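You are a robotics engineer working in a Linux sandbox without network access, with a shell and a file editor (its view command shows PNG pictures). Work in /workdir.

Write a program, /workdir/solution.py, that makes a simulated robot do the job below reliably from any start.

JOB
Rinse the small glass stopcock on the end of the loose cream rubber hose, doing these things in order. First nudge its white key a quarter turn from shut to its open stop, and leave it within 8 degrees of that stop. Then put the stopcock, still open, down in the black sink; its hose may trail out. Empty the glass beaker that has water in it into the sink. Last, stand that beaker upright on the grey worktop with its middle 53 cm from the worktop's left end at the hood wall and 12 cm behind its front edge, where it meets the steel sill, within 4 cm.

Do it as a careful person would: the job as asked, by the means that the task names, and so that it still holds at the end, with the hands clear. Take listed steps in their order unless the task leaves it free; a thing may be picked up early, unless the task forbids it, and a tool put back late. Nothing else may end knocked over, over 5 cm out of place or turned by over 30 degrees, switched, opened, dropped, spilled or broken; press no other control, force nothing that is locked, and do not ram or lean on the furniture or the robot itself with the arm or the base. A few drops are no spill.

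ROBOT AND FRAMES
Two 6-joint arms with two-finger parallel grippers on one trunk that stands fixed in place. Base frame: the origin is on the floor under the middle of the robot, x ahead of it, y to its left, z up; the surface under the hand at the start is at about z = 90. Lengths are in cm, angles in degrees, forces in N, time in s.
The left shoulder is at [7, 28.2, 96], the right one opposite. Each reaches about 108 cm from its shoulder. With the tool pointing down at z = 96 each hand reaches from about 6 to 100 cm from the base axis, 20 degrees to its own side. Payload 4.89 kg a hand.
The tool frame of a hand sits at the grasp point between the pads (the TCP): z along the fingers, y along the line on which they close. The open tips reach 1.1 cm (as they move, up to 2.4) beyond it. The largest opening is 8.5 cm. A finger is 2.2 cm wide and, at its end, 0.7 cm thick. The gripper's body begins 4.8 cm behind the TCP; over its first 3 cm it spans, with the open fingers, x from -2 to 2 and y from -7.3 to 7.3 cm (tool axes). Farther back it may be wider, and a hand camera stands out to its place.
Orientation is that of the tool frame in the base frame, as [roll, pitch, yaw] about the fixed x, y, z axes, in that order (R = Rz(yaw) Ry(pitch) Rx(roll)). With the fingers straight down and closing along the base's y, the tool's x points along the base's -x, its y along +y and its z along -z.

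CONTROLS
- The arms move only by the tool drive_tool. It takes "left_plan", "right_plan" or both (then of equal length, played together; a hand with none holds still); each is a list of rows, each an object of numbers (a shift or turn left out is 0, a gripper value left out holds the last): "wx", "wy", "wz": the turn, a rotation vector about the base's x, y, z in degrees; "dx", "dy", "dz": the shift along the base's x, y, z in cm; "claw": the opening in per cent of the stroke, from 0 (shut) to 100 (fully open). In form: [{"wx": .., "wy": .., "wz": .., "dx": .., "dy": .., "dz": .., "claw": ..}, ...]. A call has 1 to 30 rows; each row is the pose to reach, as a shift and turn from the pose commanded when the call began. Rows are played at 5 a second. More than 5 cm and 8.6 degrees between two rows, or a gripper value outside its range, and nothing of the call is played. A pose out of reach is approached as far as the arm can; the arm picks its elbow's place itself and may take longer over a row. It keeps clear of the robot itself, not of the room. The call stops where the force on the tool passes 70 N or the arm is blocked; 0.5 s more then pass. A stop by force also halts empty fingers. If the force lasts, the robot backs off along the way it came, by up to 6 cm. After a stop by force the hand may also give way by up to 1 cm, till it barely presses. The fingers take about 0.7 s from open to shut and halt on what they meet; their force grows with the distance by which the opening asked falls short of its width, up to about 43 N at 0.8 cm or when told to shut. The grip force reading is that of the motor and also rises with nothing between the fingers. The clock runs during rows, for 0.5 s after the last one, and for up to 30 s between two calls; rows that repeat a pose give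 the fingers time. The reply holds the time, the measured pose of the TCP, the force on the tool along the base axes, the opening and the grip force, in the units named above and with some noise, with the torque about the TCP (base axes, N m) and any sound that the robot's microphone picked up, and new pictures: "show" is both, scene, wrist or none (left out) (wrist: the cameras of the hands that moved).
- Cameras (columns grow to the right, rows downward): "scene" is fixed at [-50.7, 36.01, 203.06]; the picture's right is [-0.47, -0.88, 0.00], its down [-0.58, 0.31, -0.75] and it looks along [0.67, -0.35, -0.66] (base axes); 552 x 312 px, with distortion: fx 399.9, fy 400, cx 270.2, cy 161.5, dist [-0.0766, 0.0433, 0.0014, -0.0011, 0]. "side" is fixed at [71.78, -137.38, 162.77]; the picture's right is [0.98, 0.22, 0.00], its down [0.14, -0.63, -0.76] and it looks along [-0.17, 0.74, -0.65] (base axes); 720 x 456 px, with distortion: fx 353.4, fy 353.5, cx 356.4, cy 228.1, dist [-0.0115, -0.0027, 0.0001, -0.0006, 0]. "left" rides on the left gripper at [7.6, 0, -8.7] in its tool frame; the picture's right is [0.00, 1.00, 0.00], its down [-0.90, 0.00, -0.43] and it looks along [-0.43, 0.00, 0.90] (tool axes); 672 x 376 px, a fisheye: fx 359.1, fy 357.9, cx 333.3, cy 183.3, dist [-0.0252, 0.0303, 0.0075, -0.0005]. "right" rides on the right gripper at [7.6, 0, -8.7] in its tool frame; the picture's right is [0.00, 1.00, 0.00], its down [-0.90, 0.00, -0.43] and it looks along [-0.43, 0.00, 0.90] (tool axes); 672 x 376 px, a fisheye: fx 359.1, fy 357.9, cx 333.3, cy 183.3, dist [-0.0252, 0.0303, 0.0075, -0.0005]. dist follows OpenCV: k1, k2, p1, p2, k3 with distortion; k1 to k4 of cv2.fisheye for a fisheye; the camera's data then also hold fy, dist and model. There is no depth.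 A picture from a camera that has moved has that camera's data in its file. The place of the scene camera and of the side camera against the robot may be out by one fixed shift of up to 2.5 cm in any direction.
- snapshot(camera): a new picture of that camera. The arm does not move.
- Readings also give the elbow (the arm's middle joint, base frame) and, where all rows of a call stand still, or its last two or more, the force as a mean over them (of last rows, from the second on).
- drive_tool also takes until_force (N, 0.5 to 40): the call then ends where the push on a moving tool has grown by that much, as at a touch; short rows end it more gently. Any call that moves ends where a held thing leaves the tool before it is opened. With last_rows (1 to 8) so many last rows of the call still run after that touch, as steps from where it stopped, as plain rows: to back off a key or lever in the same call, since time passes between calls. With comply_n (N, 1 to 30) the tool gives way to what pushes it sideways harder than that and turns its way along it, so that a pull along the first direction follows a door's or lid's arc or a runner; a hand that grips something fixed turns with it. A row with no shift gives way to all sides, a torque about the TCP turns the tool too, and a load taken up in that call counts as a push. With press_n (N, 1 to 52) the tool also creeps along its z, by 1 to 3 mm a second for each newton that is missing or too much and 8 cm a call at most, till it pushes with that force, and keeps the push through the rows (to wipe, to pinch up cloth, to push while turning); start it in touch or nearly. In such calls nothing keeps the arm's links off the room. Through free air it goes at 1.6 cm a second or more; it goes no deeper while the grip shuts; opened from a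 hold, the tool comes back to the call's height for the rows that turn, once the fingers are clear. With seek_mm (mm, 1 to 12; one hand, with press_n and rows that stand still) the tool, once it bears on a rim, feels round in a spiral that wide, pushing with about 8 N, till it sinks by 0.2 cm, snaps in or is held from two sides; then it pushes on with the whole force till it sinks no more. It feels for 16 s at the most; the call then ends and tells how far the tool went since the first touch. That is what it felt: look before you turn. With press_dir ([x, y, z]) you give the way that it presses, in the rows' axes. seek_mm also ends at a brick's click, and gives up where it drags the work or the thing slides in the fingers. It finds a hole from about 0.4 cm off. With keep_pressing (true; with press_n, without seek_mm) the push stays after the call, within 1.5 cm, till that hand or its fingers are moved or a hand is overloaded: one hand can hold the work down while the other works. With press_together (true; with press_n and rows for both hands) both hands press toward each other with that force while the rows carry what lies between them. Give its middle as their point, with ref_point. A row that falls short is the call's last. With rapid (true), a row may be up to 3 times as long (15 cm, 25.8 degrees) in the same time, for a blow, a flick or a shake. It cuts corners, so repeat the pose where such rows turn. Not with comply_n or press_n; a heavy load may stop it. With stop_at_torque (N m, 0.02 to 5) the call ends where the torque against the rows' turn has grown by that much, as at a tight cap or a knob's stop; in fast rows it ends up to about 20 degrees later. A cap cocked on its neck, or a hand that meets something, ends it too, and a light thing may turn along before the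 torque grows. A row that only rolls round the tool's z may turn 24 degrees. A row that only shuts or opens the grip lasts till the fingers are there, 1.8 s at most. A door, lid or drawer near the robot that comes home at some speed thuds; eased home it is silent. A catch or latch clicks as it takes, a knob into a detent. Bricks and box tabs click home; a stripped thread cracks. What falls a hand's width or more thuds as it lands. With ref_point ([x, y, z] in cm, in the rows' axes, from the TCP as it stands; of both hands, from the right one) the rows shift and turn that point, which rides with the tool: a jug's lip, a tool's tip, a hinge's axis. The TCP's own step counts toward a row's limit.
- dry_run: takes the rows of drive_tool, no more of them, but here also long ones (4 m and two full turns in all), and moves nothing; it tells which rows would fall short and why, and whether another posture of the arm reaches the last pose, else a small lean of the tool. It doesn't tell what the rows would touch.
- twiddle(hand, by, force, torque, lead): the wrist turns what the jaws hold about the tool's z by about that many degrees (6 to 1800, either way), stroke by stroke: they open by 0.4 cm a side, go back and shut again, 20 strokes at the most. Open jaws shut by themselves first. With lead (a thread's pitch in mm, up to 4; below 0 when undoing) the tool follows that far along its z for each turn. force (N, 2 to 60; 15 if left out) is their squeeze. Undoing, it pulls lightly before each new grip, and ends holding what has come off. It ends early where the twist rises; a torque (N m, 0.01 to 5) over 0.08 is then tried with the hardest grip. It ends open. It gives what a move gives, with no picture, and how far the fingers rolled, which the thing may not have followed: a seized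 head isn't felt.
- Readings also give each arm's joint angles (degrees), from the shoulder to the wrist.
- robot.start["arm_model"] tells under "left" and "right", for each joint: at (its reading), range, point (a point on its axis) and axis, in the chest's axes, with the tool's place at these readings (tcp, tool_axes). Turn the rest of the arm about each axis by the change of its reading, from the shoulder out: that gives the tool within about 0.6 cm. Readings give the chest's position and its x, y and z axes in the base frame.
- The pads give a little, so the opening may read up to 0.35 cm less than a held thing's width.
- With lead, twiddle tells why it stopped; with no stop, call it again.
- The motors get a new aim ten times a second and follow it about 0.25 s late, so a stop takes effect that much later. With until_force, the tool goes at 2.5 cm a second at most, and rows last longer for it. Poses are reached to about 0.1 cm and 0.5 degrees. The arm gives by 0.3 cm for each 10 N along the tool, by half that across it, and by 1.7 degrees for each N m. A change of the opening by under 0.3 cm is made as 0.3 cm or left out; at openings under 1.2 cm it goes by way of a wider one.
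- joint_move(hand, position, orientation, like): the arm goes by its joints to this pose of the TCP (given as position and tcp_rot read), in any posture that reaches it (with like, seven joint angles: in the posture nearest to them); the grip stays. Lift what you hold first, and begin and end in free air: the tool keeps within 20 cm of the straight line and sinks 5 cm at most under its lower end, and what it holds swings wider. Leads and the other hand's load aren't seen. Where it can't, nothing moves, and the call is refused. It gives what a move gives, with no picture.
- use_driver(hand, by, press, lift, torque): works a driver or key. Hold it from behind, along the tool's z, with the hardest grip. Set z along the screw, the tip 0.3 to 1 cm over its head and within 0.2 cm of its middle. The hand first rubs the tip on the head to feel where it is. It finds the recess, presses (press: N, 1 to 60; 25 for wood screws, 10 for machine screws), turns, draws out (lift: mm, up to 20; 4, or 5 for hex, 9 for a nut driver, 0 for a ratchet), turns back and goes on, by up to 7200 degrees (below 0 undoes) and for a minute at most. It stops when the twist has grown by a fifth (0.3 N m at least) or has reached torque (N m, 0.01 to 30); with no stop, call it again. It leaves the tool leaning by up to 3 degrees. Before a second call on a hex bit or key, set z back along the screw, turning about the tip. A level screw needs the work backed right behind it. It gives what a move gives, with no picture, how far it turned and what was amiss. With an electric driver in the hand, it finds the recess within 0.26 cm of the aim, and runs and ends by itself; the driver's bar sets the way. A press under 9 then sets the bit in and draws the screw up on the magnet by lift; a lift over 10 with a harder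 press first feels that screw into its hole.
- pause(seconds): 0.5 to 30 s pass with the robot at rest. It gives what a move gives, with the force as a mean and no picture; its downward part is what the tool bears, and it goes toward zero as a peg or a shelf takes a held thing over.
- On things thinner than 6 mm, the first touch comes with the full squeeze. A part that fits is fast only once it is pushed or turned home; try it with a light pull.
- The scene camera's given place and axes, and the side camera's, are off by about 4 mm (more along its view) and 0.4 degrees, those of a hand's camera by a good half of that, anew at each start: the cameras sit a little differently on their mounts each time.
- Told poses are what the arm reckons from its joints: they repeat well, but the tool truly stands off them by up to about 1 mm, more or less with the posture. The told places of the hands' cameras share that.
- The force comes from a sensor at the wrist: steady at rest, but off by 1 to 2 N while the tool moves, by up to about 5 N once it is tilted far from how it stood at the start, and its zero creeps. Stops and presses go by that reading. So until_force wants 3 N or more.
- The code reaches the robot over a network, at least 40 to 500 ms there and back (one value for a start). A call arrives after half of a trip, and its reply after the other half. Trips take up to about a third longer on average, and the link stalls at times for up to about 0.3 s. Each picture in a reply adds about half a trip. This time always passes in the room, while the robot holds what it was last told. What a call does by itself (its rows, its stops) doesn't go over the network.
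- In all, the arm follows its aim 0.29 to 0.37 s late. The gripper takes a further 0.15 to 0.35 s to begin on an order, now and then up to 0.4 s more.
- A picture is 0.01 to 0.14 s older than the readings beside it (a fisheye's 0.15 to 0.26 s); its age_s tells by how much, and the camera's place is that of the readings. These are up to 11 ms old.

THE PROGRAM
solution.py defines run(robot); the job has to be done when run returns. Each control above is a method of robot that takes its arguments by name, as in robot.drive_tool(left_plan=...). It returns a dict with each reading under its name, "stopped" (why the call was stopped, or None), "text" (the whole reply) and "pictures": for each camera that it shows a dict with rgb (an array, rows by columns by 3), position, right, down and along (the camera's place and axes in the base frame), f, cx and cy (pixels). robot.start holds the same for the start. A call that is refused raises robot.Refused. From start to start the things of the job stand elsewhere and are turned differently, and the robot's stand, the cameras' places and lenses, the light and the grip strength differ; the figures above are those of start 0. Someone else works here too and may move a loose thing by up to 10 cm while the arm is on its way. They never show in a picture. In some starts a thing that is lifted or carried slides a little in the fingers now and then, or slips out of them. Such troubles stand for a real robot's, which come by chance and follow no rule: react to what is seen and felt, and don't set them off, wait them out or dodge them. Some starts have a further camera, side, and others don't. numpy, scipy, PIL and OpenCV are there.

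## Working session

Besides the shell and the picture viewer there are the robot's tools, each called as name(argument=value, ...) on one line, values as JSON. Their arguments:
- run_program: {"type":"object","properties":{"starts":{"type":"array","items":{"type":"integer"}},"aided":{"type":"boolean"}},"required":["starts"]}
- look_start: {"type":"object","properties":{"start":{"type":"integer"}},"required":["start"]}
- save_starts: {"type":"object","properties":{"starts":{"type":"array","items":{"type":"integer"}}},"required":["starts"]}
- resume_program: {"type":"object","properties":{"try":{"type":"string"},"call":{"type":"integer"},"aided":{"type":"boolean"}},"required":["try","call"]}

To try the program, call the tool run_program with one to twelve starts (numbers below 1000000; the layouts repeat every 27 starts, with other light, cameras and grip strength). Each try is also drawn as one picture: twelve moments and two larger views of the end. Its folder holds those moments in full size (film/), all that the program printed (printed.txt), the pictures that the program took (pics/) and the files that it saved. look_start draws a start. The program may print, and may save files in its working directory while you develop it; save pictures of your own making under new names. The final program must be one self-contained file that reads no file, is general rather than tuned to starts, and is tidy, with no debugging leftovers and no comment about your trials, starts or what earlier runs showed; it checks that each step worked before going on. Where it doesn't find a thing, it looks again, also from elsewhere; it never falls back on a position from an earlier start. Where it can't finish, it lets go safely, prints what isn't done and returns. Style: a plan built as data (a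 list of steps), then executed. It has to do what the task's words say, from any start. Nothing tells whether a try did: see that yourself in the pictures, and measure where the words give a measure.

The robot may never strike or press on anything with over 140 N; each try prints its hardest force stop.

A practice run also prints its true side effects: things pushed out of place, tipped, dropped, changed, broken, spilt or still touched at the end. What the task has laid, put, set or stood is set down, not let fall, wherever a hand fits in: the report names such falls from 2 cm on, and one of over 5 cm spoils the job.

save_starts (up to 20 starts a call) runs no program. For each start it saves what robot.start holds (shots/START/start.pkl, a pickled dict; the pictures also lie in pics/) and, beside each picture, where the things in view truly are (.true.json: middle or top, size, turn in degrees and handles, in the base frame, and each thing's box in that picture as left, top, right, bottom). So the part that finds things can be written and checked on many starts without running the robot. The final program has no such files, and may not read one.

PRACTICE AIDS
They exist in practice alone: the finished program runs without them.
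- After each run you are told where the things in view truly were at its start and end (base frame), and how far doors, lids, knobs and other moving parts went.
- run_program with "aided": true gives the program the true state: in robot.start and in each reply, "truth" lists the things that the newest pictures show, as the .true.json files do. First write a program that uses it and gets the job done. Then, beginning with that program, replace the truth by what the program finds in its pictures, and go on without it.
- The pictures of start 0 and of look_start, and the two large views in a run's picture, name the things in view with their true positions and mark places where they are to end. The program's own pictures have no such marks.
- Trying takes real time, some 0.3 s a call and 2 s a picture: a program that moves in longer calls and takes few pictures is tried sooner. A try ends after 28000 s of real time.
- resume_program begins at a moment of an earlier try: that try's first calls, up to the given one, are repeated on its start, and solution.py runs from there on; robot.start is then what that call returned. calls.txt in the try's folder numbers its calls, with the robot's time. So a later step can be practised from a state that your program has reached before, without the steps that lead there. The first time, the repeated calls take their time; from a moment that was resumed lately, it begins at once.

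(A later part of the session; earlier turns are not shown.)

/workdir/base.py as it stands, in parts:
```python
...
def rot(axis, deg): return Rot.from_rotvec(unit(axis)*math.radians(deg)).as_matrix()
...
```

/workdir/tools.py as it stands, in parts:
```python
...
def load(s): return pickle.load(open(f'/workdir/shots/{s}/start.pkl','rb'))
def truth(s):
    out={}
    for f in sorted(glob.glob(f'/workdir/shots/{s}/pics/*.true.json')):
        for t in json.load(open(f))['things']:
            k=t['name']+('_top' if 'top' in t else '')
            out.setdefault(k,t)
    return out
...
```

```bash
cd /workdir; mkdir -p src; cat > src/a_geom.py <<'EOF'
"""Open a glass stopcock, lay it in the sink, empty the beaker over it and stand the beaker at its place.

Lengths are in cm and angles in degrees, in the robot's base frame.
"""
import itertools
import math

import cv2
import numpy as np
from scipy import ndimage, optimize
from scipy.spatial.transform import Rotation

X, Y, Z = np.eye(3)

# The task's measures.
TOP = 90.0
GOAL_FROM_WALL, GOAL_FROM_EDGE = 53.0, 12.0

# The shapes of the things.
SINK_RIM, SINK_OPENING, SINK_DEPTH = (28.0, 22.0), (26.0, 20.0), 14.3
COLLAR_Z, COLLAR_RADIUS, KEY_TO_COLLAR = TOP + 1.1, 0.8, 6.8
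KEY_TOP, KEY_HALF_LENGTH, KEY_HALF_WIDTH = TOP + 3.8, 1.2, 0.25
HOSE_RADIUS = 0.6
BEAKER_RADIUS, RIM_RADIUS, BEAKER_HEIGHT = 3.85, 4.2, 11.1

# The gripper.
STROKE, TIP, FINGER_HALF_WIDTH, FINGER_THICKNESS = 8.5, 2.4, 1.1, 0.7


class Trouble(Exception):
    """A step did not work."""


# ---------------------------------------------------------------- geometry

def vec(*values):
    return np.array(values, float)


def norm(v):
    return float(np.linalg.norm(v))


def unit(v):
    return np.asarray(v, float) / norm(v)


def level(v, z=0.0):
    return vec(v[0], v[1], z)


def heading(angle):
    return vec(math.cos(math.radians(angle)), math.sin(math.radians(angle)), 0)


def bearing(v):
    return math.degrees(math.atan2(v[1], v[0]))


def wrap(angle, period=360.0):
    return (angle + period / 2) % period - period / 2


def turn(axis, angle):
    return cv2.Rodrigues(unit(axis) * math.radians(angle))[0]


def turn_vector(rot):
    return Rotation.from_matrix(rot).as_rotvec(degrees=True)


def tool(yaw, pitch=0.0, lean=0.0, reverse=False):
    """Fingers down, then swung by pitch toward yaw and by lean toward its left.

    The camera is on the side that faces away from yaw, or with reverse on the other side.
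    """
    down = np.diag([1.0, -1.0, -1.0] if reverse else [-1.0, 1.0, -1.0])
    return turn(Z, yaw) @ turn(X, lean) @ turn(Y, -pitch) @ down


def beads(start, end, radius):
    """Spheres (x, y, z, radius) that fill a rod."""
    count = max(1, math.ceil(norm(np.subtract(end, start)) / (0.8 * radius)))
    return np.column_stack([np.linspace(start, end, count + 1), np.full(count + 1, radius)])


def gap_between(a, b):
    return float((np.linalg.norm(a[:, None, :3] - b[None, :, :3], axis=2) - a[:, None, 3] - b[None, :, 3]).min())


EOF
cat > src/b_model.py <<'EOF'
# ---------------------------------------------------------------- the arms and the room

def hand_shape(opening):
    """The gripper behind its fingertips, with its camera, as spheres in the tool frame."""
    parts = [beads((0, 0, -10.5), (0, 0, -26), 4.0), beads((0, -2, -7.5), (0, 2, -7.5), 2.2),
             beads((-3.8, 0, -10), (-3.8, 0, -11), 2.3), beads((4, 0, -12), (8.2, 0, -10.1), 1.2),
             beads((8.2, -0.5, -10.1), (8.2, 0.5, -10.1), 2.0)]
    for side, x in itertools.product((-1, 1), (-0.9, 0.9)):
        joint = (x, side * (opening / 2 + 1.9), -2.2 - 0.15 * opening)
        knuckle = (x, side * (5.4 + 0.12 * opening), -6.6 - 0.25 * opening)
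        parts += [beads((x / 2, side * (opening / 2 + 0.6), 0), (x / 2, side * (opening / 2 + 0.6), -2), 0.75),
                  beads(joint, knuckle, 1.0)]
    return np.vstack(parts)


class Linkage:
    """Where the links of one arm stand for a pose of its tool."""

    def __init__(self, model, chest):
        point = np.array(model["point"]) + chest
        across = np.array(model["axis"][1])
        self.base = point[0]
        self.offset = (point[6] - point[0]) @ across
        self.side = -np.sign(self.offset)
        self.upper = norm(np.cross(point[3] - point[1], across))
        self.fore = norm(np.cross(point[4] - point[3], across))
        finger = np.array(model["tool_axes"][2])
        self.link = norm(np.cross(point[6] - point[5], finger))
        self.hand = (np.array(model["tcp"]) + chest - point[5]) @ finger

    def wrist(self, position, finger, flipped):
        """The wrist's centre, the arm plane's forward and left axes, and the axis of the last link."""
        centre = position - self.hand * finger
        out = level(centre - self.base)
        ahead = heading(bearing(out) - math.degrees(math.asin(np.clip(self.offset / norm(out), -1, 1))))
        left = vec(-ahead[1], ahead[0], 0)
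        return centre, ahead, left, unit(np.cross(finger, left)) * (-1 if flipped else 1)

    def roll(self, position, rot, flipped=False):
        """The last joint's angle about the fingers."""
        last = self.wrist(position, rot[:, 2], flipped)[3]
        return math.degrees(math.atan2(last @ rot[:, 1], -last @ rot[:, 0]))

    def oriented(self, position, finger, roll, flipped=False):
        x = turn(finger, roll) @ -self.wrist(position, finger, flipped)[3]
        return np.column_stack([x, np.cross(finger, x), finger])

    def shape(self, position, rot, hand, flipped=False):
        """Spheres that fill the arm and the hand, or None if the pose is beyond the joints."""
        centre, ahead, left, last = self.wrist(position, rot[:, 2], flipped)
        outward = self.side * left
        wrist = centre - self.link * last - self.offset * left
        span = norm(wrist - self.base)
        if not 22 < span < self.upper + self.fore - 1.5:
            return None
        if abs(self.roll(position, rot, flipped)) > 171 or abs(rot[:, 2] @ left) > 0.94:
            return None
        rise = math.atan2(wrist[2] - self.base[2], (wrist - self.base) @ ahead)
        rise += math.acos((span ** 2 + self.upper ** 2 - self.fore ** 2) / (2 * span * self.upper))
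        elbow = self.base + self.upper * (math.cos(rise) * ahead + math.sin(rise) * Z)
        corner = centre - self.link * last
        return np.vstack([
            np.column_stack([position + hand[:, :3] @ rot.T, hand[:, 3]]),
            beads(corner - last, centre, 4.0), beads(wrist + 1.3 * outward, corner, 4.0),
            beads(elbow, wrist, 4.0), beads(elbow - 2 * outward, elbow - 14 * outward, 5.6),
            beads(self.base - 13.8 * outward, elbow - 13.8 * outward, 5.2)])


class Hood:
    """The hood's fixed parts, placed by the sink's middle and heading and by the worktop's two edges."""

    def __init__(self, sink, yaw, to_edge, to_wall):
        self.sink, self.yaw, self.to_edge, self.to_wall = level(sink), yaw, to_edge, to_wall
        self.axes = turn(Z, yaw)
        self.goal = self.at(GOAL_FROM_EDGE - to_edge, to_wall - GOAL_FROM_WALL, TOP)
        tap = [self.at(3, 0, TOP + 26), self.at(3.5, 0, TOP + 34), self.at(19, 0, TOP + 34), self.at(19, 0, TOP)]
        self.tap = np.vstack([beads(a, b, 1.2) for a, b in zip(tap, tap[1:])])

    def at(self, back, left, z):
        return self.sink + self.axes @ vec(back, left, z)

    def local(self, points):
        return (np.asarray(points)[..., :3] - self.sink) @ self.axes

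    def clearance(self, spheres, beaker=None):
        """The gap from spheres to the hood, to the row of things at its back and to the beaker."""
        (back, left, z), radius = self.local(spheres).T, spheres[:, 3]

        def outside(*distances):
            distances = np.array(distances)
            return np.linalg.norm(np.maximum(distances, 0), axis=0) + np.minimum(distances.max(axis=0), 0)

        front = -self.to_edge - 10
        to_opening = np.minimum(SINK_OPENING[0] / 2 - abs(back), SINK_OPENING[1] / 2 - abs(left))
        gaps = [outside(z - TOP, front - back, to_opening) + 1.0,
                outside(self.to_wall - left, front - back),
                outside(TOP + 82 - z, back - front - 6),
                outside(z - TOP - 11.5, -3 - back, left + SINK_RIM[1] / 2)]
        if beaker is not None:
            across = np.linalg.norm(spheres[:, :2] - beaker[:2], axis=1)
            gaps.append(outside(z - TOP - BEAKER_HEIGHT, across - RIM_RADIUS - 0.2))
        return min(float((np.array(gaps) - radius).min()), gap_between(spheres, self.tap))


EOF
cat > t1.py <<'EOF'
exec(open('src/a_geom.py').read()+open('src/b_model.py').read())
from tools import *
import time
def plan(L,hood,key,u,beaker):
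    yaw=bearing(u); collar=level(key-KEY_TO_COLLAR*u,COLLAR_Z); v=np.cross(Z,u)
    hs,ns=hand_shape(3.0),hand_shape(0)
    H={h:[] for h in L}; N={h:[] for h in L}
    for h in L:
        for pitch,lean,rev in itertools.product((15,25,35),(0,12,-12,24,-24),(False,True)):
            R=tool(yaw,pitch,lean,rev); p=collar-R[:,2]*1.8
            s=L[h].shape(p,R,hs)
            if s is not None:
                c=hood.clearance(s[s[:,2]>93],beaker)
                if c>.3: H[h].append((c,(pitch,lean,rev),s))
        for pitch,lean,rev in itertools.product((0,-10,-20),(0,15,-15),(False,True)):
            R=tool(yaw,pitch,lean,rev); ss=[]
            for a,b in ((-1.8,-1.3),(1.7,-1.6)):
                p=level(key+a*u+b*v,93.2)-R[:,2]*2.4
                ss.append(L[h].shape(p,R,ns))
            if all(s is not None for s in ss):
                s=np.vstack(ss); c=hood.clearance(s,beaker)
                if c>.3: N[h].append((c,(pitch,lean,rev),s))
    best=[]
    for h,o in (('left','right'),('right','left')):
        for a in H[h]:
            for b in N[o]:
                cost=.02*abs(a[1][1])+.04*abs(b[1][1])+.01*a[1][0]+.03*abs(b[1][0])
                if best and min(a[0],b[0],3)-cost<max(best)[0]: continue
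                g=gap_between(a[2],b[2]); best.append((min(a[0],b[0],g,3)-cost,round(a[0],1),round(b[0],1),round(g,1),h,a[1],b[1]))
    return max(best) if best else None
if __name__=='__main__':
  for s in range(27):
    st=load(s); t=truth(s)
    L={h:Linkage(st['arm_model'][h],np.array(st['chest position'])) for h in ('left','right')}
    if s==0:
        for h in L: print(vars(L[h]), L[h].roll(vec(*st[h+'_position']),tool(0)))
    hood=Hood(vec(*t['cup sink_top']['top']),0,33,15)
    t0=time.time()
    print(s,t['glass stopcock']['yaw'],plan(L,hood,vec(*t['stopcock key']['pivot']),-heading(t['glass stopcock']['yaw']),vec(*t['tall beaker']['centre'])),round(time.time()-t0,1))
EOF
python3 t1.py
```

```text
{'base': array([ 6.02, 42.01, 96.01]), 'offset': np.float64(-13.398695999999997), 'side': np.float64(1.0), 'upper': 42.49911323696912, 'fore': 39.193946121232806, 'link': 10.00415294215357, 'hand': np.float64(24.20399199999999)} 4.2501319972034235
{'base': array([  6.02, -41.99,  96.01]), 'offset': np.float64(13.402137999999994), 'side': np.float64(-1.0), 'upper': 42.50310057321251, 'fore': 39.20071409974931, 'link': 9.994488770595776, 'hand': np.float64(24.205991999999988)} 30.428004893448712
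0 55.0 (-0.281180603659265, 0.6, 5.7, 1.8, 'right', (15, -24, False), (-10, 0, True)) 0.1
1 93.0 (-0.2558895199872264, 1.1, 4.8, 1.2, 'left', (25, 24, True), (-20, 0, True)) 0.2
2 171.0 (2.35, 3.4, 5.3, 3.2, 'right', (35, 0, False), (-10, 0, True)) 0.2
3 -37.0 (2.35, 3.4, 5.7, 3.2, 'right', (35, 0, False), (-10, 0, True)) 0.3
4 22.0 (0.6328950375982383, 2.5, 5.3, 2.3, 'right', (25, -12, True), (-20, 15, True)) 0.2
5 -82.0 (0.4997078353367974, 2.6, 2.7, 1.9, 'right', (35, -24, False), (0, -15, True)) 0.1
6 -90.0 (1.51, 3.3, 4.1, 3.1, 'right', (35, -12, False), (-10, -15, True)) 0.2
7 -175.0 (1.3700000000000028, 3.3, 2.2, 2.4, 'right', (35, 24, False), (0, 0, True)) 0.1
8 -23.0 (-0.5902059484275766, 2.3, 5.3, 1.2, 'right', (15, -24, True), (-20, 15, True)) 0.1
9 84.0 (2.0851092678802616, 2.7, 5.6, 3.2, 'left', (35, 0, False), (-10, 0, True)) 0.2
10 -146.0 (-0.3216666253429179, 3.4, 0.6, 1.1, 'right', (35, 0, False), (0, -15, True)) 0.1
11 139.0 (2.35, 3.4, 5.7, 3.2, 'left', (35, 0, False), (-10, 0, True)) 0.1
12 112.0 (2.194544329303563, 2.8, 5.7, 3.2, 'left', (35, 0, False), (-10, 0, True)) 0.2
13 -11.0 (-0.6288414843066965, 1.0, 5.6, 0.6, 'right', (15, -24, True), (0, 15, True)) 0.1
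14 133.0 (1.8475389318669635, 3.1, 4.4, 2.9, 'left', (25, -24, False), (-10, 0, False)) 0.1
15 -67.0 (0.9062633227346528, 2.6, 2.1, 3.3, 'right', (15, -24, False), (-20, 0, True)) 0.1
16 4.0 (-1.0474489690280937, 0.4, 0.6, 0.3, 'right', (25, 12, True), (-10, -15, True)) 0.1
17 175.0 (2.35, 3.4, 5.0, 3.2, 'right', (35, 0, False), (-10, 0, True)) 0.2
18 -15.0 None 0.0
19 96.0 (0.5349105865426151, 1.5, 5.3, 1.8, 'left', (15, -24, False), (-10, 0, True)) 0.1
20 121.0 (2.35, 3.4, 5.7, 3.2, 'left', (35, 0, False), (-10, 0, True)) 0.2
21 155.0 (2.35, 3.4, 5.7, 3.2, 'right', (35, 0, False), (-10, 0, True)) 0.2
22 -177.0 (2.17, 3.3, 5.9, 4.0, 'right', (35, -24, False), (0, 0, True)) 0.2
23 -144.0 (2.35, 3.4, 5.7, 3.2, 'right', (35, 0, False), (-10, 0, True)) 0.2
24 -61.0 (2.35, 3.4, 5.4, 3.2, 'right', (35, 0, False), (-10, 0, True)) 0.3
25 54.0 (1.97, 3.1, 5.7, 4.0, 'right', (25, -24, False), (-10, 0, True)) 0.1
26 74.0 (2.35, 3.4, 5.7, 3.2, 'left', (35, 0, False), (-10, 0, True)) 0.2
```

```bash
cd /workdir; cat > src/c_cam.py <<'EOF'
# ---------------------------------------------------------------- pictures

class View:
    """A picture from a hand's fisheye camera, with the camera's place."""

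    def __init__(self, picture, shift=0.0):
        self.rgb = np.ascontiguousarray(picture["rgb"])
        self.eye = np.array(picture["position"], float) + shift
        self.axes = np.array([picture["right"], picture["down"], picture["along"]], float)
        self.focal = vec(picture["f"], picture["fy"])
        self.middle = vec(picture["cx"], picture["cy"])
        self.lens = np.r_[picture["dist"][::-1], 1.0]

    def pixel(self, points):
        local = (np.asarray(points, float) - self.eye) @ self.axes.T
        off_axis = np.hypot(local[..., 0], local[..., 1]) + 1e-9
        angle = np.minimum(np.arctan2(off_axis, local[..., 2]), 1.5)
        scale = angle * np.polyval(self.lens, angle ** 2) / off_axis
        return self.middle + self.focal * local[..., :2] * scale[..., None]

    def ray(self, pixels):
        flat = (np.asarray(pixels, float) - self.middle) / self.focal
        angle = bent = np.linalg.norm(flat, axis=-1, keepdims=True) + 1e-9
        for _ in range(8):
            angle = bent / np.polyval(self.lens, angle ** 2)
        return np.concatenate([flat / bent * np.sin(angle), np.cos(angle)], axis=-1) @ self.axes

    def point(self, pixels, z):
        rays = self.ray(pixels)
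        return self.eye + rays * (z - self.eye[2]) / rays[..., 2:]


EOF
cat > src/d_arm.py <<'EOF'
# ---------------------------------------------------------------- moving

class Arm(Linkage):
    """One arm: its commanded pose, its readings and its moves."""

    def __init__(self, robot, name):
        super().__init__(robot.start["arm_model"][name], vec(*robot.start["chest position"]))
        self.robot, self.name, self.reply = robot, name, robot.start
        self.flipped = self.read("joint angles")[5] < 0
        self.position, self.rot = self.measured()

    def read(self, what):
        return np.array(self.reply[f"{self.name}_{what}"], float)

    def measured(self):
        return self.read("position"), Rotation.from_euler("xyz", self.read("tcp_rot"), degrees=True).as_matrix()

    def spheres(self):
        return self.shape(self.position, self.rot, hand_shape(float(self.read("opening"))), self.flipped, strict=False)

    def line(self, start, end, step=4.0, swing=7.0):
        """Poses from start to end, eased at both ends; the wrist rolls the way that its joint allows."""
        (p0, r0), (p1, r1) = start, end
        roll0, roll1 = self.roll(p0, r0, self.flipped), self.roll(p1, r1, self.flipped)
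        shares = np.linspace(0, 1, 41)
        places = p0 + shares[:, None] * (p1 - p0)
        rots = [self.oriented(p, unit(r0[:, 2] + s * (r1[:, 2] - r0[:, 2])), roll0 + s * (roll1 - roll0), self.flipped)
                for s, p in zip(shares, places)]
        rots = Rotation.from_matrix(rots)
        turns = np.degrees((rots[1:] * rots[:-1].inv()).magnitude())
        effort = np.r_[0, np.cumsum(np.maximum(turns / swing, norm(p1 - p0) / 40 / step) + 1e-6)]
        count = math.ceil(effort[-1]) + (2 if effort[-1] > 2 else 0)
        pace = np.minimum(1, np.minimum(np.arange(1, count + 1), np.arange(count, 0, -1)) / 2.5)
        marks = np.interp(np.cumsum(pace) / pace.sum() * effort[-1], effort, shares)
        return list(zip(p0 + marks[:, None] * (p1 - p0), Slerp(shares, rots)(marks).as_matrix()))

    def play(self, poses, opening=None, **options):
        """Run through poses; returns why the arm stopped short, or None."""
        for first in range(0, len(poses), 22):
            part, rows = poses[first:first + 22], []
            for position, rot in part:
                values = np.r_[position - self.position, turn_vector(rot @ self.rot.T)]
                rows.append(dict(zip(("dx", "dy", "dz", "wx", "wy", "wz"), map(float, values))))
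                if opening is not None:
                    rows[-1]["claw"] = min(100.0, 100 * opening / STROKE)
            self.reply = self.robot.drive_tool(**{f"{self.name}_plan": rows}, **options)
            self.position, self.rot = part[-1]
            position, rot = self.measured()
            astray = norm(position - self.position) > 1.0 or norm(turn_vector(rot @ self.rot.T)) > 4
            if self.reply["stopped"] or astray:
                self.position, self.rot = position, rot
                return self.reply["stopped"] or "fell short"
        return None

    def move(self, position, rot=None, step=4.0, swing=7.0, **options):
        end = (np.asarray(position, float), self.rot if rot is None else rot)
        return self.play(self.line((self.position, self.rot), end, step, swing), **options)

    def grip(self, opening):
        self.play([(self.position, self.rot)], opening)
        return float(self.read("opening"))


EOF
sed -i 's/from scipy.spatial.transform import Rotation$/from scipy.spatial.transform import Rotation, Slerp/' src/a_geom.py
python3 - <<'EOF'
s=open('src/b_model.py').read()
s=s.replace('''    def shape(self, position, rot, hand, flipped=False):''','''    def shape(self, position, rot, hand, flipped=False, strict=True):''')
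s=s.replace('''        if not 22 < span < self.upper + self.fore - 1.5:
            return None
        if abs(self.roll(position, rot, flipped)) > 171 or abs(rot[:, 2] @ left) > 0.94:
            return None
''','''        reachable = (22 < span < self.upper + self.fore - 1.5 and abs(rot[:, 2] @ left) < 0.94
                     and abs(self.roll(position, rot, flipped)) < 172)
        if strict and not reachable:
            return None
        span = min(span, self.upper + self.fore - 0.01)
''')
open('src/b_model.py','w').write(s)
EOF
cat > src/e_plan.py <<'EOF'
# ---------------------------------------------------------------- choosing poses

class Stopcock:
    """The collar's middle, the heading from the collar to the key, and the key's pivot."""

    def __init__(self, collar, yaw):
        self.collar, self.yaw = collar, yaw
        self.along = heading(yaw)
        self.key = collar + KEY_TO_COLLAR * self.along


def collar_grasp(stopcock, pitch, lean, reverse):
    """The tool's pose with its pads round the collar and its lowest corner just over the worktop."""
    rot = tool(stopcock.yaw, pitch, lean, reverse)
    corner = FINGER_HALF_WIDTH * abs(rot[2, 0]) + 2.2 * abs(rot[2, 1])
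    beyond = (stopcock.collar[2] - TOP - 0.2 - corner) / -rot[2, 2]
    return stopcock.collar + (beyond - TIP) * rot[:, 2], rot


def nudging_rot(stopcock, quarter, tilt, toward):
    return turn(heading(stopcock.yaw + toward + 90), tilt) @ tool(stopcock.yaw + 20 + 90 * quarter)


def nudging_position(pivot, yaw, rot, angle, radius):
    """Where the tool stands when a corner of its shut fingers lies behind the key's wing at this angle."""
    corners = np.array([(x * FINGER_HALF_WIDTH, y * FINGER_THICKNESS, TIP) for x in (-1, 1) for y in (-1, 1)]) @ rot.T
    corner = corners[np.argmin(corners @ heading(yaw + 65))] - 0.3 * rot[:, 2]
    wing = yaw + 90 + angle
    return level(pivot, KEY_TOP - 0.3) + radius * heading(wing) + KEY_HALF_WIDTH * heading(wing - 90) - corner


def plan_key_turn(arms, hood, stopcock, beaker):
    """The roomiest way for one hand to hold the collar while the other nudges the key."""
    holds, nudges = {arm: [] for arm in arms}, {arm: [] for arm in arms}
    holding_hand, nudging_hand = hand_shape(3.0), hand_shape(0.0)
    for arm in arms:
        for choice in itertools.product((15, 25, 35, 45), (0, 10, -10, 20, -20), (False, True)):
            spheres = arm.shape(*collar_grasp(stopcock, *choice), holding_hand)
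            if spheres is not None:
                cost = 0.04 * abs(choice[1]) + 0.02 * choice[0]
                holds[arm].append((hood.clearance(spheres, beaker), cost, choice, spheres))
        for quarter, (tilt, toward) in itertools.product(range(4), [(0, 0), *itertools.product((10, 20), range(0, 360, 45))]):
            rot = nudging_rot(stopcock, quarter, tilt, toward)
            spheres = arm.shape(nudging_position(stopcock.key, stopcock.yaw, rot, 70, 1.0), rot, nudging_hand)
            if spheres is not None:
                nudges[arm].append((hood.clearance(spheres, beaker) - 0.7, 0.04 * tilt, (quarter, tilt, toward), spheres))
    best = (-np.inf,)
    for holder, nudger in (arms, arms[::-1]):
        for hold, nudge in itertools.product(holds[holder], nudges[nudger]):
            room, cost = min(hold[0], nudge[0], 2.5), hold[1] + nudge[1]
            if room > 0 and 2 * room - cost > best[0]:
                g = gap_between(hold[3], nudge[3])
                room = min(room, g - 1.0)
                if 2 * room - cost > best[0]:
                    best = (2 * room - cost, holder, hold[2], nudger, nudge[2], (round(hold[0],1),round(nudge[0],1),round(g,1)))
    return best


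EOF
cat > t1.py <<'EOF'
exec(''.join(open('src/'+f).read() for f in ('a_geom.py','b_model.py','c_cam.py','d_arm.py','e_plan.py')))
from tools import *
import time,types
for s in range(27):
    st=load(s); t=truth(s); rb=types.SimpleNamespace(start=st)
    arms=[Arm(rb,h) for h in ('left','right')]
    hood=Hood(vec(*t['cup sink_top']['top']),0,33,15)
    t0=time.time(); y=t['glass stopcock']['yaw']
    sc=Stopcock(level(t['stopcock key']['pivot'],COLLAR_Z)+6.8*heading(y),y+180)
    b=plan_key_turn(arms,hood,sc,vec(*t['tall beaker']['centre']))
    print(s,y,round(b[0],2),b[1:] and (b[1].name,b[2],b[4],b[5]),round(time.time()-t0,1))
EOF
python3 t1.py
```

```text
0 55.0 -0.89 ('left', (15, -20, False), (0, 10, 0), (0.3, 4.9, 1.7)) 0.2
1 93.0 -0.16 ('left', (25, 20, True), (1, 0, 0), (0.6, 3.2, 1.8)) 0.3
2 171.0 4.1 ('left', (45, 0, False), (1, 0, 0), (2.6, 5.1, 3.6)) 0.3
3 -37.0 4.1 ('right', (45, 0, False), (1, 0, 0), (2.6, 5.1, 3.6)) 0.5
4 22.0 2.42 ('left', (15, 10, False), (2, 20, 0), (2.0, 4.5, 3.1)) 0.4
5 -82.0 3.21 ('right', (25, -20, False), (2, 10, 0), (2.8, 2.5, 4.1)) 0.4
6 -90.0 4.1 ('right', (45, 0, False), (1, 0, 0), (2.6, 2.7, 3.6)) 0.4
7 -175.0 2.9 ('left', (45, 20, False), (1, 10, 225), (2.5, 2.8, 3.9)) 0.3
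8 -23.0 -3.04 ('right', (15, -20, True), (3, 20, 0), (2.1, 4.7, 0.4)) 0.2
9 84.0 3.9 ('left', (35, 0, False), (2, 10, 315), (2.7, 3.5, 4.3)) 0.2
10 -146.0 2.97 ('left', (45, -10, False), (3, 10, 225), (2.6, 2.4, 3.3)) 0.4
11 139.0 4.1 ('left', (45, 0, False), (1, 0, 0), (2.6, 5.1, 3.6)) 0.3
12 112.0 4.1 ('left', (45, 0, False), (1, 0, 0), (2.6, 5.1, 3.6)) 0.2
13 -11.0 -3.04 ('left', (15, -20, True), (3, 20, 0), (0.8, 4.7, 0.4)) 0.2
14 133.0 4.1 ('right', (45, 0, False), (1, 0, 0), (2.6, 3.2, 3.6)) 0.4
15 -67.0 2.24 ('right', (15, -20, False), (2, 20, 0), (2.1, 4.5, 3.7)) 0.2
16 4.0 -0.93 ('left', (25, 10, True), (1, 10, 90), (0.2, 3.6, 1.3)) 0.3
17 175.0 4.1 ('left', (45, 0, False), (1, 0, 0), (2.6, 4.8, 3.6)) 0.4
18 -15.0 -3.04 ('left', (15, -20, True), (3, 20, 0), (0.0, 4.7, 0.4)) 0.1
19 96.0 0.8 ('left', (15, -20, False), (2, 10, 0), (1.2, 1.8, 2.3)) 0.1
20 121.0 4.1 ('left', (45, 0, False), (1, 0, 0), (2.6, 5.1, 3.6)) 0.3
21 155.0 4.1 ('left', (45, 0, False), (1, 0, 0), (2.6, 5.1, 3.6)) 0.3
22 -177.0 4.1 ('left', (45, 0, False), (1, 0, 0), (2.6, 5.1, 3.6)) 0.4
23 -144.0 4.1 ('left', (45, 0, False), (2, 0, 0), (2.6, 5.1, 3.8)) 0.4
24 -61.0 4.1 ('right', (45, 0, False), (1, 0, 0), (2.6, 5.1, 3.6)) 0.3
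25 54.0 3.3 ('left', (25, -20, False), (2, 10, 0), (2.8, 4.9, 4.1)) 0.4
26 74.0 4.1 ('left', (45, 0, False), (1, 0, 0), (2.6, 5.1, 3.6)) 0.3
```

```bash
cd /workdir; python3 - <<'EOF'
s=open('src/b_model.py').read()
s=s.replace("outside(z - TOP - 11.5, -3 - back, left + SINK_RIM[1] / 2)]","outside(z - TOP - 11, 0.5 - back, left + SINK_RIM[1] / 2),\n                outside(z - TOP - 10, -4 - back, left + 70)]")
open('src/b_model.py','w').write(s)
s=open('src/e_plan.py').read()
s=s.replace("(15, 25, 35, 45), (0, 10, -10, 20, -20)","(5, 15, 25, 35, 45), (0, 10, -10, 20, -20)").replace("itertools.product((10, 20), range(0, 360, 45))","itertools.product((10, 20), range(0, 360, 45))")
open('src/e_plan.py','w').write(s)
EOF
python3 t1.py | awk '$3<2.5'
cat > t2.py <<'EOF'
exec(open('t1.py').read().split('for s in range')[0])
for s in (18,8,0):
    st=load(s); t=truth(s); rb=types.SimpleNamespace(start=st)
    arms=[Arm(rb,h) for h in ('left','right')]
    hood=Hood(vec(*t['cup sink_top']['top']),0,33,15); y=t['glass stopcock']['yaw']
    sc=Stopcock(level(t['stopcock key']['pivot'],COLLAR_Z)+6.8*heading(y),y+180); bk=vec(*t['tall beaker']['centre'])
    for arm in arms:
      for rev in (False,True):
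        print(s,arm.name,rev)
        for pitch in (5,15,25,35,45):
            out=[]
            for lean in (-20,-10,0,10,20):
                sp=arm.shape(*collar_grasp(sc,pitch,lean,rev),hand_shape(3))
                out.append('   - ' if sp is None else '%5.1f'%hood.clearance(sp,bk))
            print('   ',pitch,*out)
EOF
python3 t2.py | paste - - - - - -
```

```text
0 55.0 -0.63 ('left', (5, -20, False), (2, 20, 0), (1.0, 4.5, 1.5)) 0.3
15 -67.0 1.87 ('right', (15, -20, False), (2, 20, 0), (1.9, 4.5, 3.7)) 0.5
18 -15.0 0.76 ('left', (15, 20, True), (0, 20, 45), (1.3, 4.4, 2.8)) 0.6
19 96.0 0.8 ('left', (15, -20, False), (2, 10, 0), (1.2, 4.9, 2.3)) 0.3
18 left False	    5   1.7   1.3   0.7    -     - 	    15  -0.5  -0.9  -1.2    -     - 	    25  -2.3  -2.5  -2.7    -     - 	    35  -3.8  -3.8    -     -   -4.9	    45  -5.0  -4.8    -     -   -5.7
18 left True	    5   2.8   2.9   2.6   1.3   0.1	    15   2.8   2.9   2.7   2.2   1.3	    25   1.3   1.0   0.6   0.0  -0.6	    35  -0.7  -0.9  -1.0  -1.7  -2.3	    45  -2.5  -2.4  -2.5  -3.1  -3.8
18 right False	    5   1.7   1.3   0.7   0.3  -0.3	    15  -0.5  -0.9  -1.2  -1.7  -2.3	    25  -2.3  -2.5  -2.7  -3.2  -3.7	    35  -3.8  -3.8  -3.8  -4.3  -4.9	    45  -5.0  -4.8  -4.6  -5.1  -5.7
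18 right True	    5   2.8   2.9   2.6   1.3   0.1	    15   2.8   2.9   2.7   2.2   1.3	    25   1.3   1.0   0.6   0.0  -0.6	    35  -0.7  -0.9  -1.0  -1.7  -2.3	    45  -2.5  -2.4  -2.5  -3.1  -3.8
8 left False	    5   2.8   2.9   2.2   1.5    - 	    15    -    1.0   0.4    -     - 	    25    -     -     -     -     - 	    35    -     -     -     -     - 	    45    -     -     -     -     - 
8 left True	    5   2.8   2.9   2.9   2.9   2.8	    15    -    2.9   2.9   2.9   2.5	    25    -     -     -     -    0.5	    35    -     -     -     -     - 	    45    -     -     -     -     - 
8 right False	    5   2.8   2.9   2.2   1.5   0.6	    15   1.6   1.0   0.4  -0.3  -1.1	    25  -0.2  -0.6  -1.0  -1.7  -2.4	    35  -1.7  -1.9  -2.1  -2.7  -3.3	    45    -   -2.9  -2.8  -3.4  -4.0
8 right True	    5   2.8   2.9   2.9   2.9   2.8	    15   2.8   2.9   2.9   2.9   2.5	    25   2.8   2.8   2.2   1.4   0.5	    35   1.4   1.0   0.7  -0.2  -1.0	    45  -0.4  -0.8  -1.2  -2.0  -2.7
0 left False	    5   1.0  -0.6  -1.1  -1.0  -1.2	    15   0.3  -1.5  -2.7  -2.5  -2.7	    25  -0.2  -1.2  -2.4  -3.2  -3.6	    35  -1.6  -2.3  -3.6  -3.5  -3.6	    45  -2.9  -3.1  -4.6  -4.8  -4.8
0 left True	    5   2.8   1.3   0.0  -0.5  -0.8	    15   1.4  -0.2  -1.6  -1.7  -1.8	    25  -0.2  -1.2  -2.7  -2.9  -3.0	    35  -1.6  -2.3  -3.6  -4.3  -4.4	    45  -2.9  -3.1  -4.6  -4.8  -4.8
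0 right False	    5   1.0  -0.6  -1.1  -1.0  -1.2	    15   0.3  -1.5  -2.7  -2.5    - 	    25  -0.2  -1.2  -2.4  -3.2    - 	    35  -1.6  -2.3  -3.6    -     - 	    45    -     -   -4.6    -     - 
0 right True	    5   2.8   1.3   0.0  -0.5  -0.8	    15   1.4  -0.2  -1.6  -1.7  -1.8	    25  -0.2  -1.2  -2.7  -2.9  -3.0	    35  -1.6  -2.3  -3.6  -4.3  -4.4	    45    -     -   -4.6  -4.8  -4.8
```

```bash
cd /workdir; cat > src/x_dev.py <<'EOF'
import pickle
class Dev:
    def __init__(s, robot):
        s.robot=robot; s.n=0; s.known={}
        s.left, s.right = s.arms = [Arm(robot,h) for h in ('left','right')]
        s.note(robot.start)
        s.hood=Hood(vec(*s.known['cup sink_top']['top']),0,33,15)
    def note(s, rep):
        for t in rep.get('truth') or []: s.known[t['name']+('_top' if 'top' in t else '')]=t
    def snap(s, arm, tag=''):
        name = arm if isinstance(arm,str) else arm.name
        rep=s.robot.snapshot(camera=name); s.note(rep); s.n+=1
        pickle.dump(dict(pic=rep['pictures'][name],truth=rep.get('truth'),known=dict(s.known),name=name,poses={a.name:(a.position,a.rot,float(a.read('opening'))) for a in s.arms}),open(f'snap_{s.n:02d}_{tag}.pkl','wb'))
    def stopcock(s):
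        y=s.known['glass stopcock']['yaw']
        return Stopcock(level(s.known['stopcock key']['pivot'],COLLAR_Z)+6.8*heading(y),y+180)
    def beaker(s): return vec(*s.known['tall beaker']['centre'])
    def say(s, arm, tag=''):
        s.note(arm.reply); k=s.known['stopcock key']; g=s.known['glass stopcock']
        print(tag,'t',arm.reply['time_s'],arm.name,arm.read('position'),'F',arm.read('wrist_force'),'o',arm.read('opening'),'key',k['pivot'],k['now'],'body',g['centre'],g['yaw'],g['tilt'],arm.reply['stopped'] or '')
    def travel(s, arm, position, rot, beaker=None, opening=None, **kw):
        other=s.right if arm is s.left else s.left
        o=other.spheres(); hand=hand_shape(float(arm.read('opening')) if opening is None else opening)
        start=(arm.position,arm.rot); end=(position,rot)
        best=(-99,None)
        home=unit(level(arm.base-position))
        high=max(start[0][2],position[2],TOP+22)
        vias=[[]]+[[(level(position,h)+d*home+e*arm.side*Y,rot)] for h in (high,high+10,high+22) for d in (0,12) for e in (0,14)]
        vias+=[[(level(start[0],high),rot)]+v for v in vias]
        for via in vias:
            pts=[start]+via+[end]; poses=[q for a,b in zip(pts,pts[1:]) for q in arm.line(a,b)]
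            room=9
            for q in poses[1::2]:
                sp=arm.shape(*q,hand,arm.flipped)
                room=min(room,-9 if sp is None else min(s.hood.clearance(sp,beaker),gap_between(sp,o)-1))
                if room<=best[0]: break
            if room>best[0]: best=(room,poses,len(via))
            if room>1.5: break
        why=arm.play(best[1],opening,**kw)
        print('travel',arm.name,position.round(1),'room %.1f'%best[0],'vias',best[2],'rows',len(best[1]),why or '')
        return why
    def open_key(d):
        sc=d.stopcock(); bk=d.beaker(); hood=d.hood
        _,holder,hc,nudger,nc,gaps=plan_key_turn(d.arms,hood,sc,bk); print(holder.name,hc,nc,gaps)
        park={d.left:hood.at(-26,-12,122),d.right:hood.at(-28,-78,120)}
        d.travel(nudger,park[nudger],tool(0),bk,0)
        p,R=collar_grasp(sc,*hc)
        d.travel(holder,p+6*Z,R,bk,3.2); d.snap(holder,'hold_hover')
        holder.move(p,step=1.5,until_force=8); d.say(holder,'down')
        holder.grip(0); d.say(holder,'grip')
        R=nudging_rot(sc,*nc); sc=d.stopcock()
        at=lambda a,r: nudging_position(sc.key,sc.yaw,R,a,r)
        d.travel(nudger,at(0,.7)+.6*sc.along+6*Z,R,bk,0); d.snap(nudger,'nudge_hover'); d.say(nudger)
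        nudger.move(at(0,.7)+.7*sc.along,step=1.2,until_force=5); d.say(nudger,'down')
        for a0 in (0,30,60):
            nudger.play([(at(a,.7+.4*(a/90)**2),R) for a in range(a0-(6 if a0==0 else 0),a0+25,6)],until_force=6); d.say(nudger,a0+24)
        v=heading(sc.yaw-90); p=nudger.position
        nudger.play([(p+v*.04*i,R) for i in range(1,16)],until_force=3); d.say(nudger,'last')
        d.snap(nudger,'nudged')
        nudger.move(nudger.position-.6*v); nudger.move(nudger.position+5*Z); d.say(nudger,'up'); d.snap(nudger,'check')
        d.travel(nudger,park[nudger],tool(0),bk)
        holder.grip(3.2); holder.move(holder.position+6*Z); d.snap(holder,'released'); d.say(holder,'end')
        return holder,park
EOF
cat > e3.py <<'EOF'
def run(robot):
    d=Dev(robot); d.open_key()
EOF
cat > mk.sh <<'EOF'
#!/bin/bash
cat src/[a-e]_*.py src/x_dev.py "$@" > solution.py
EOF
./mk.sh e3.py
```

```text
(no output)
```

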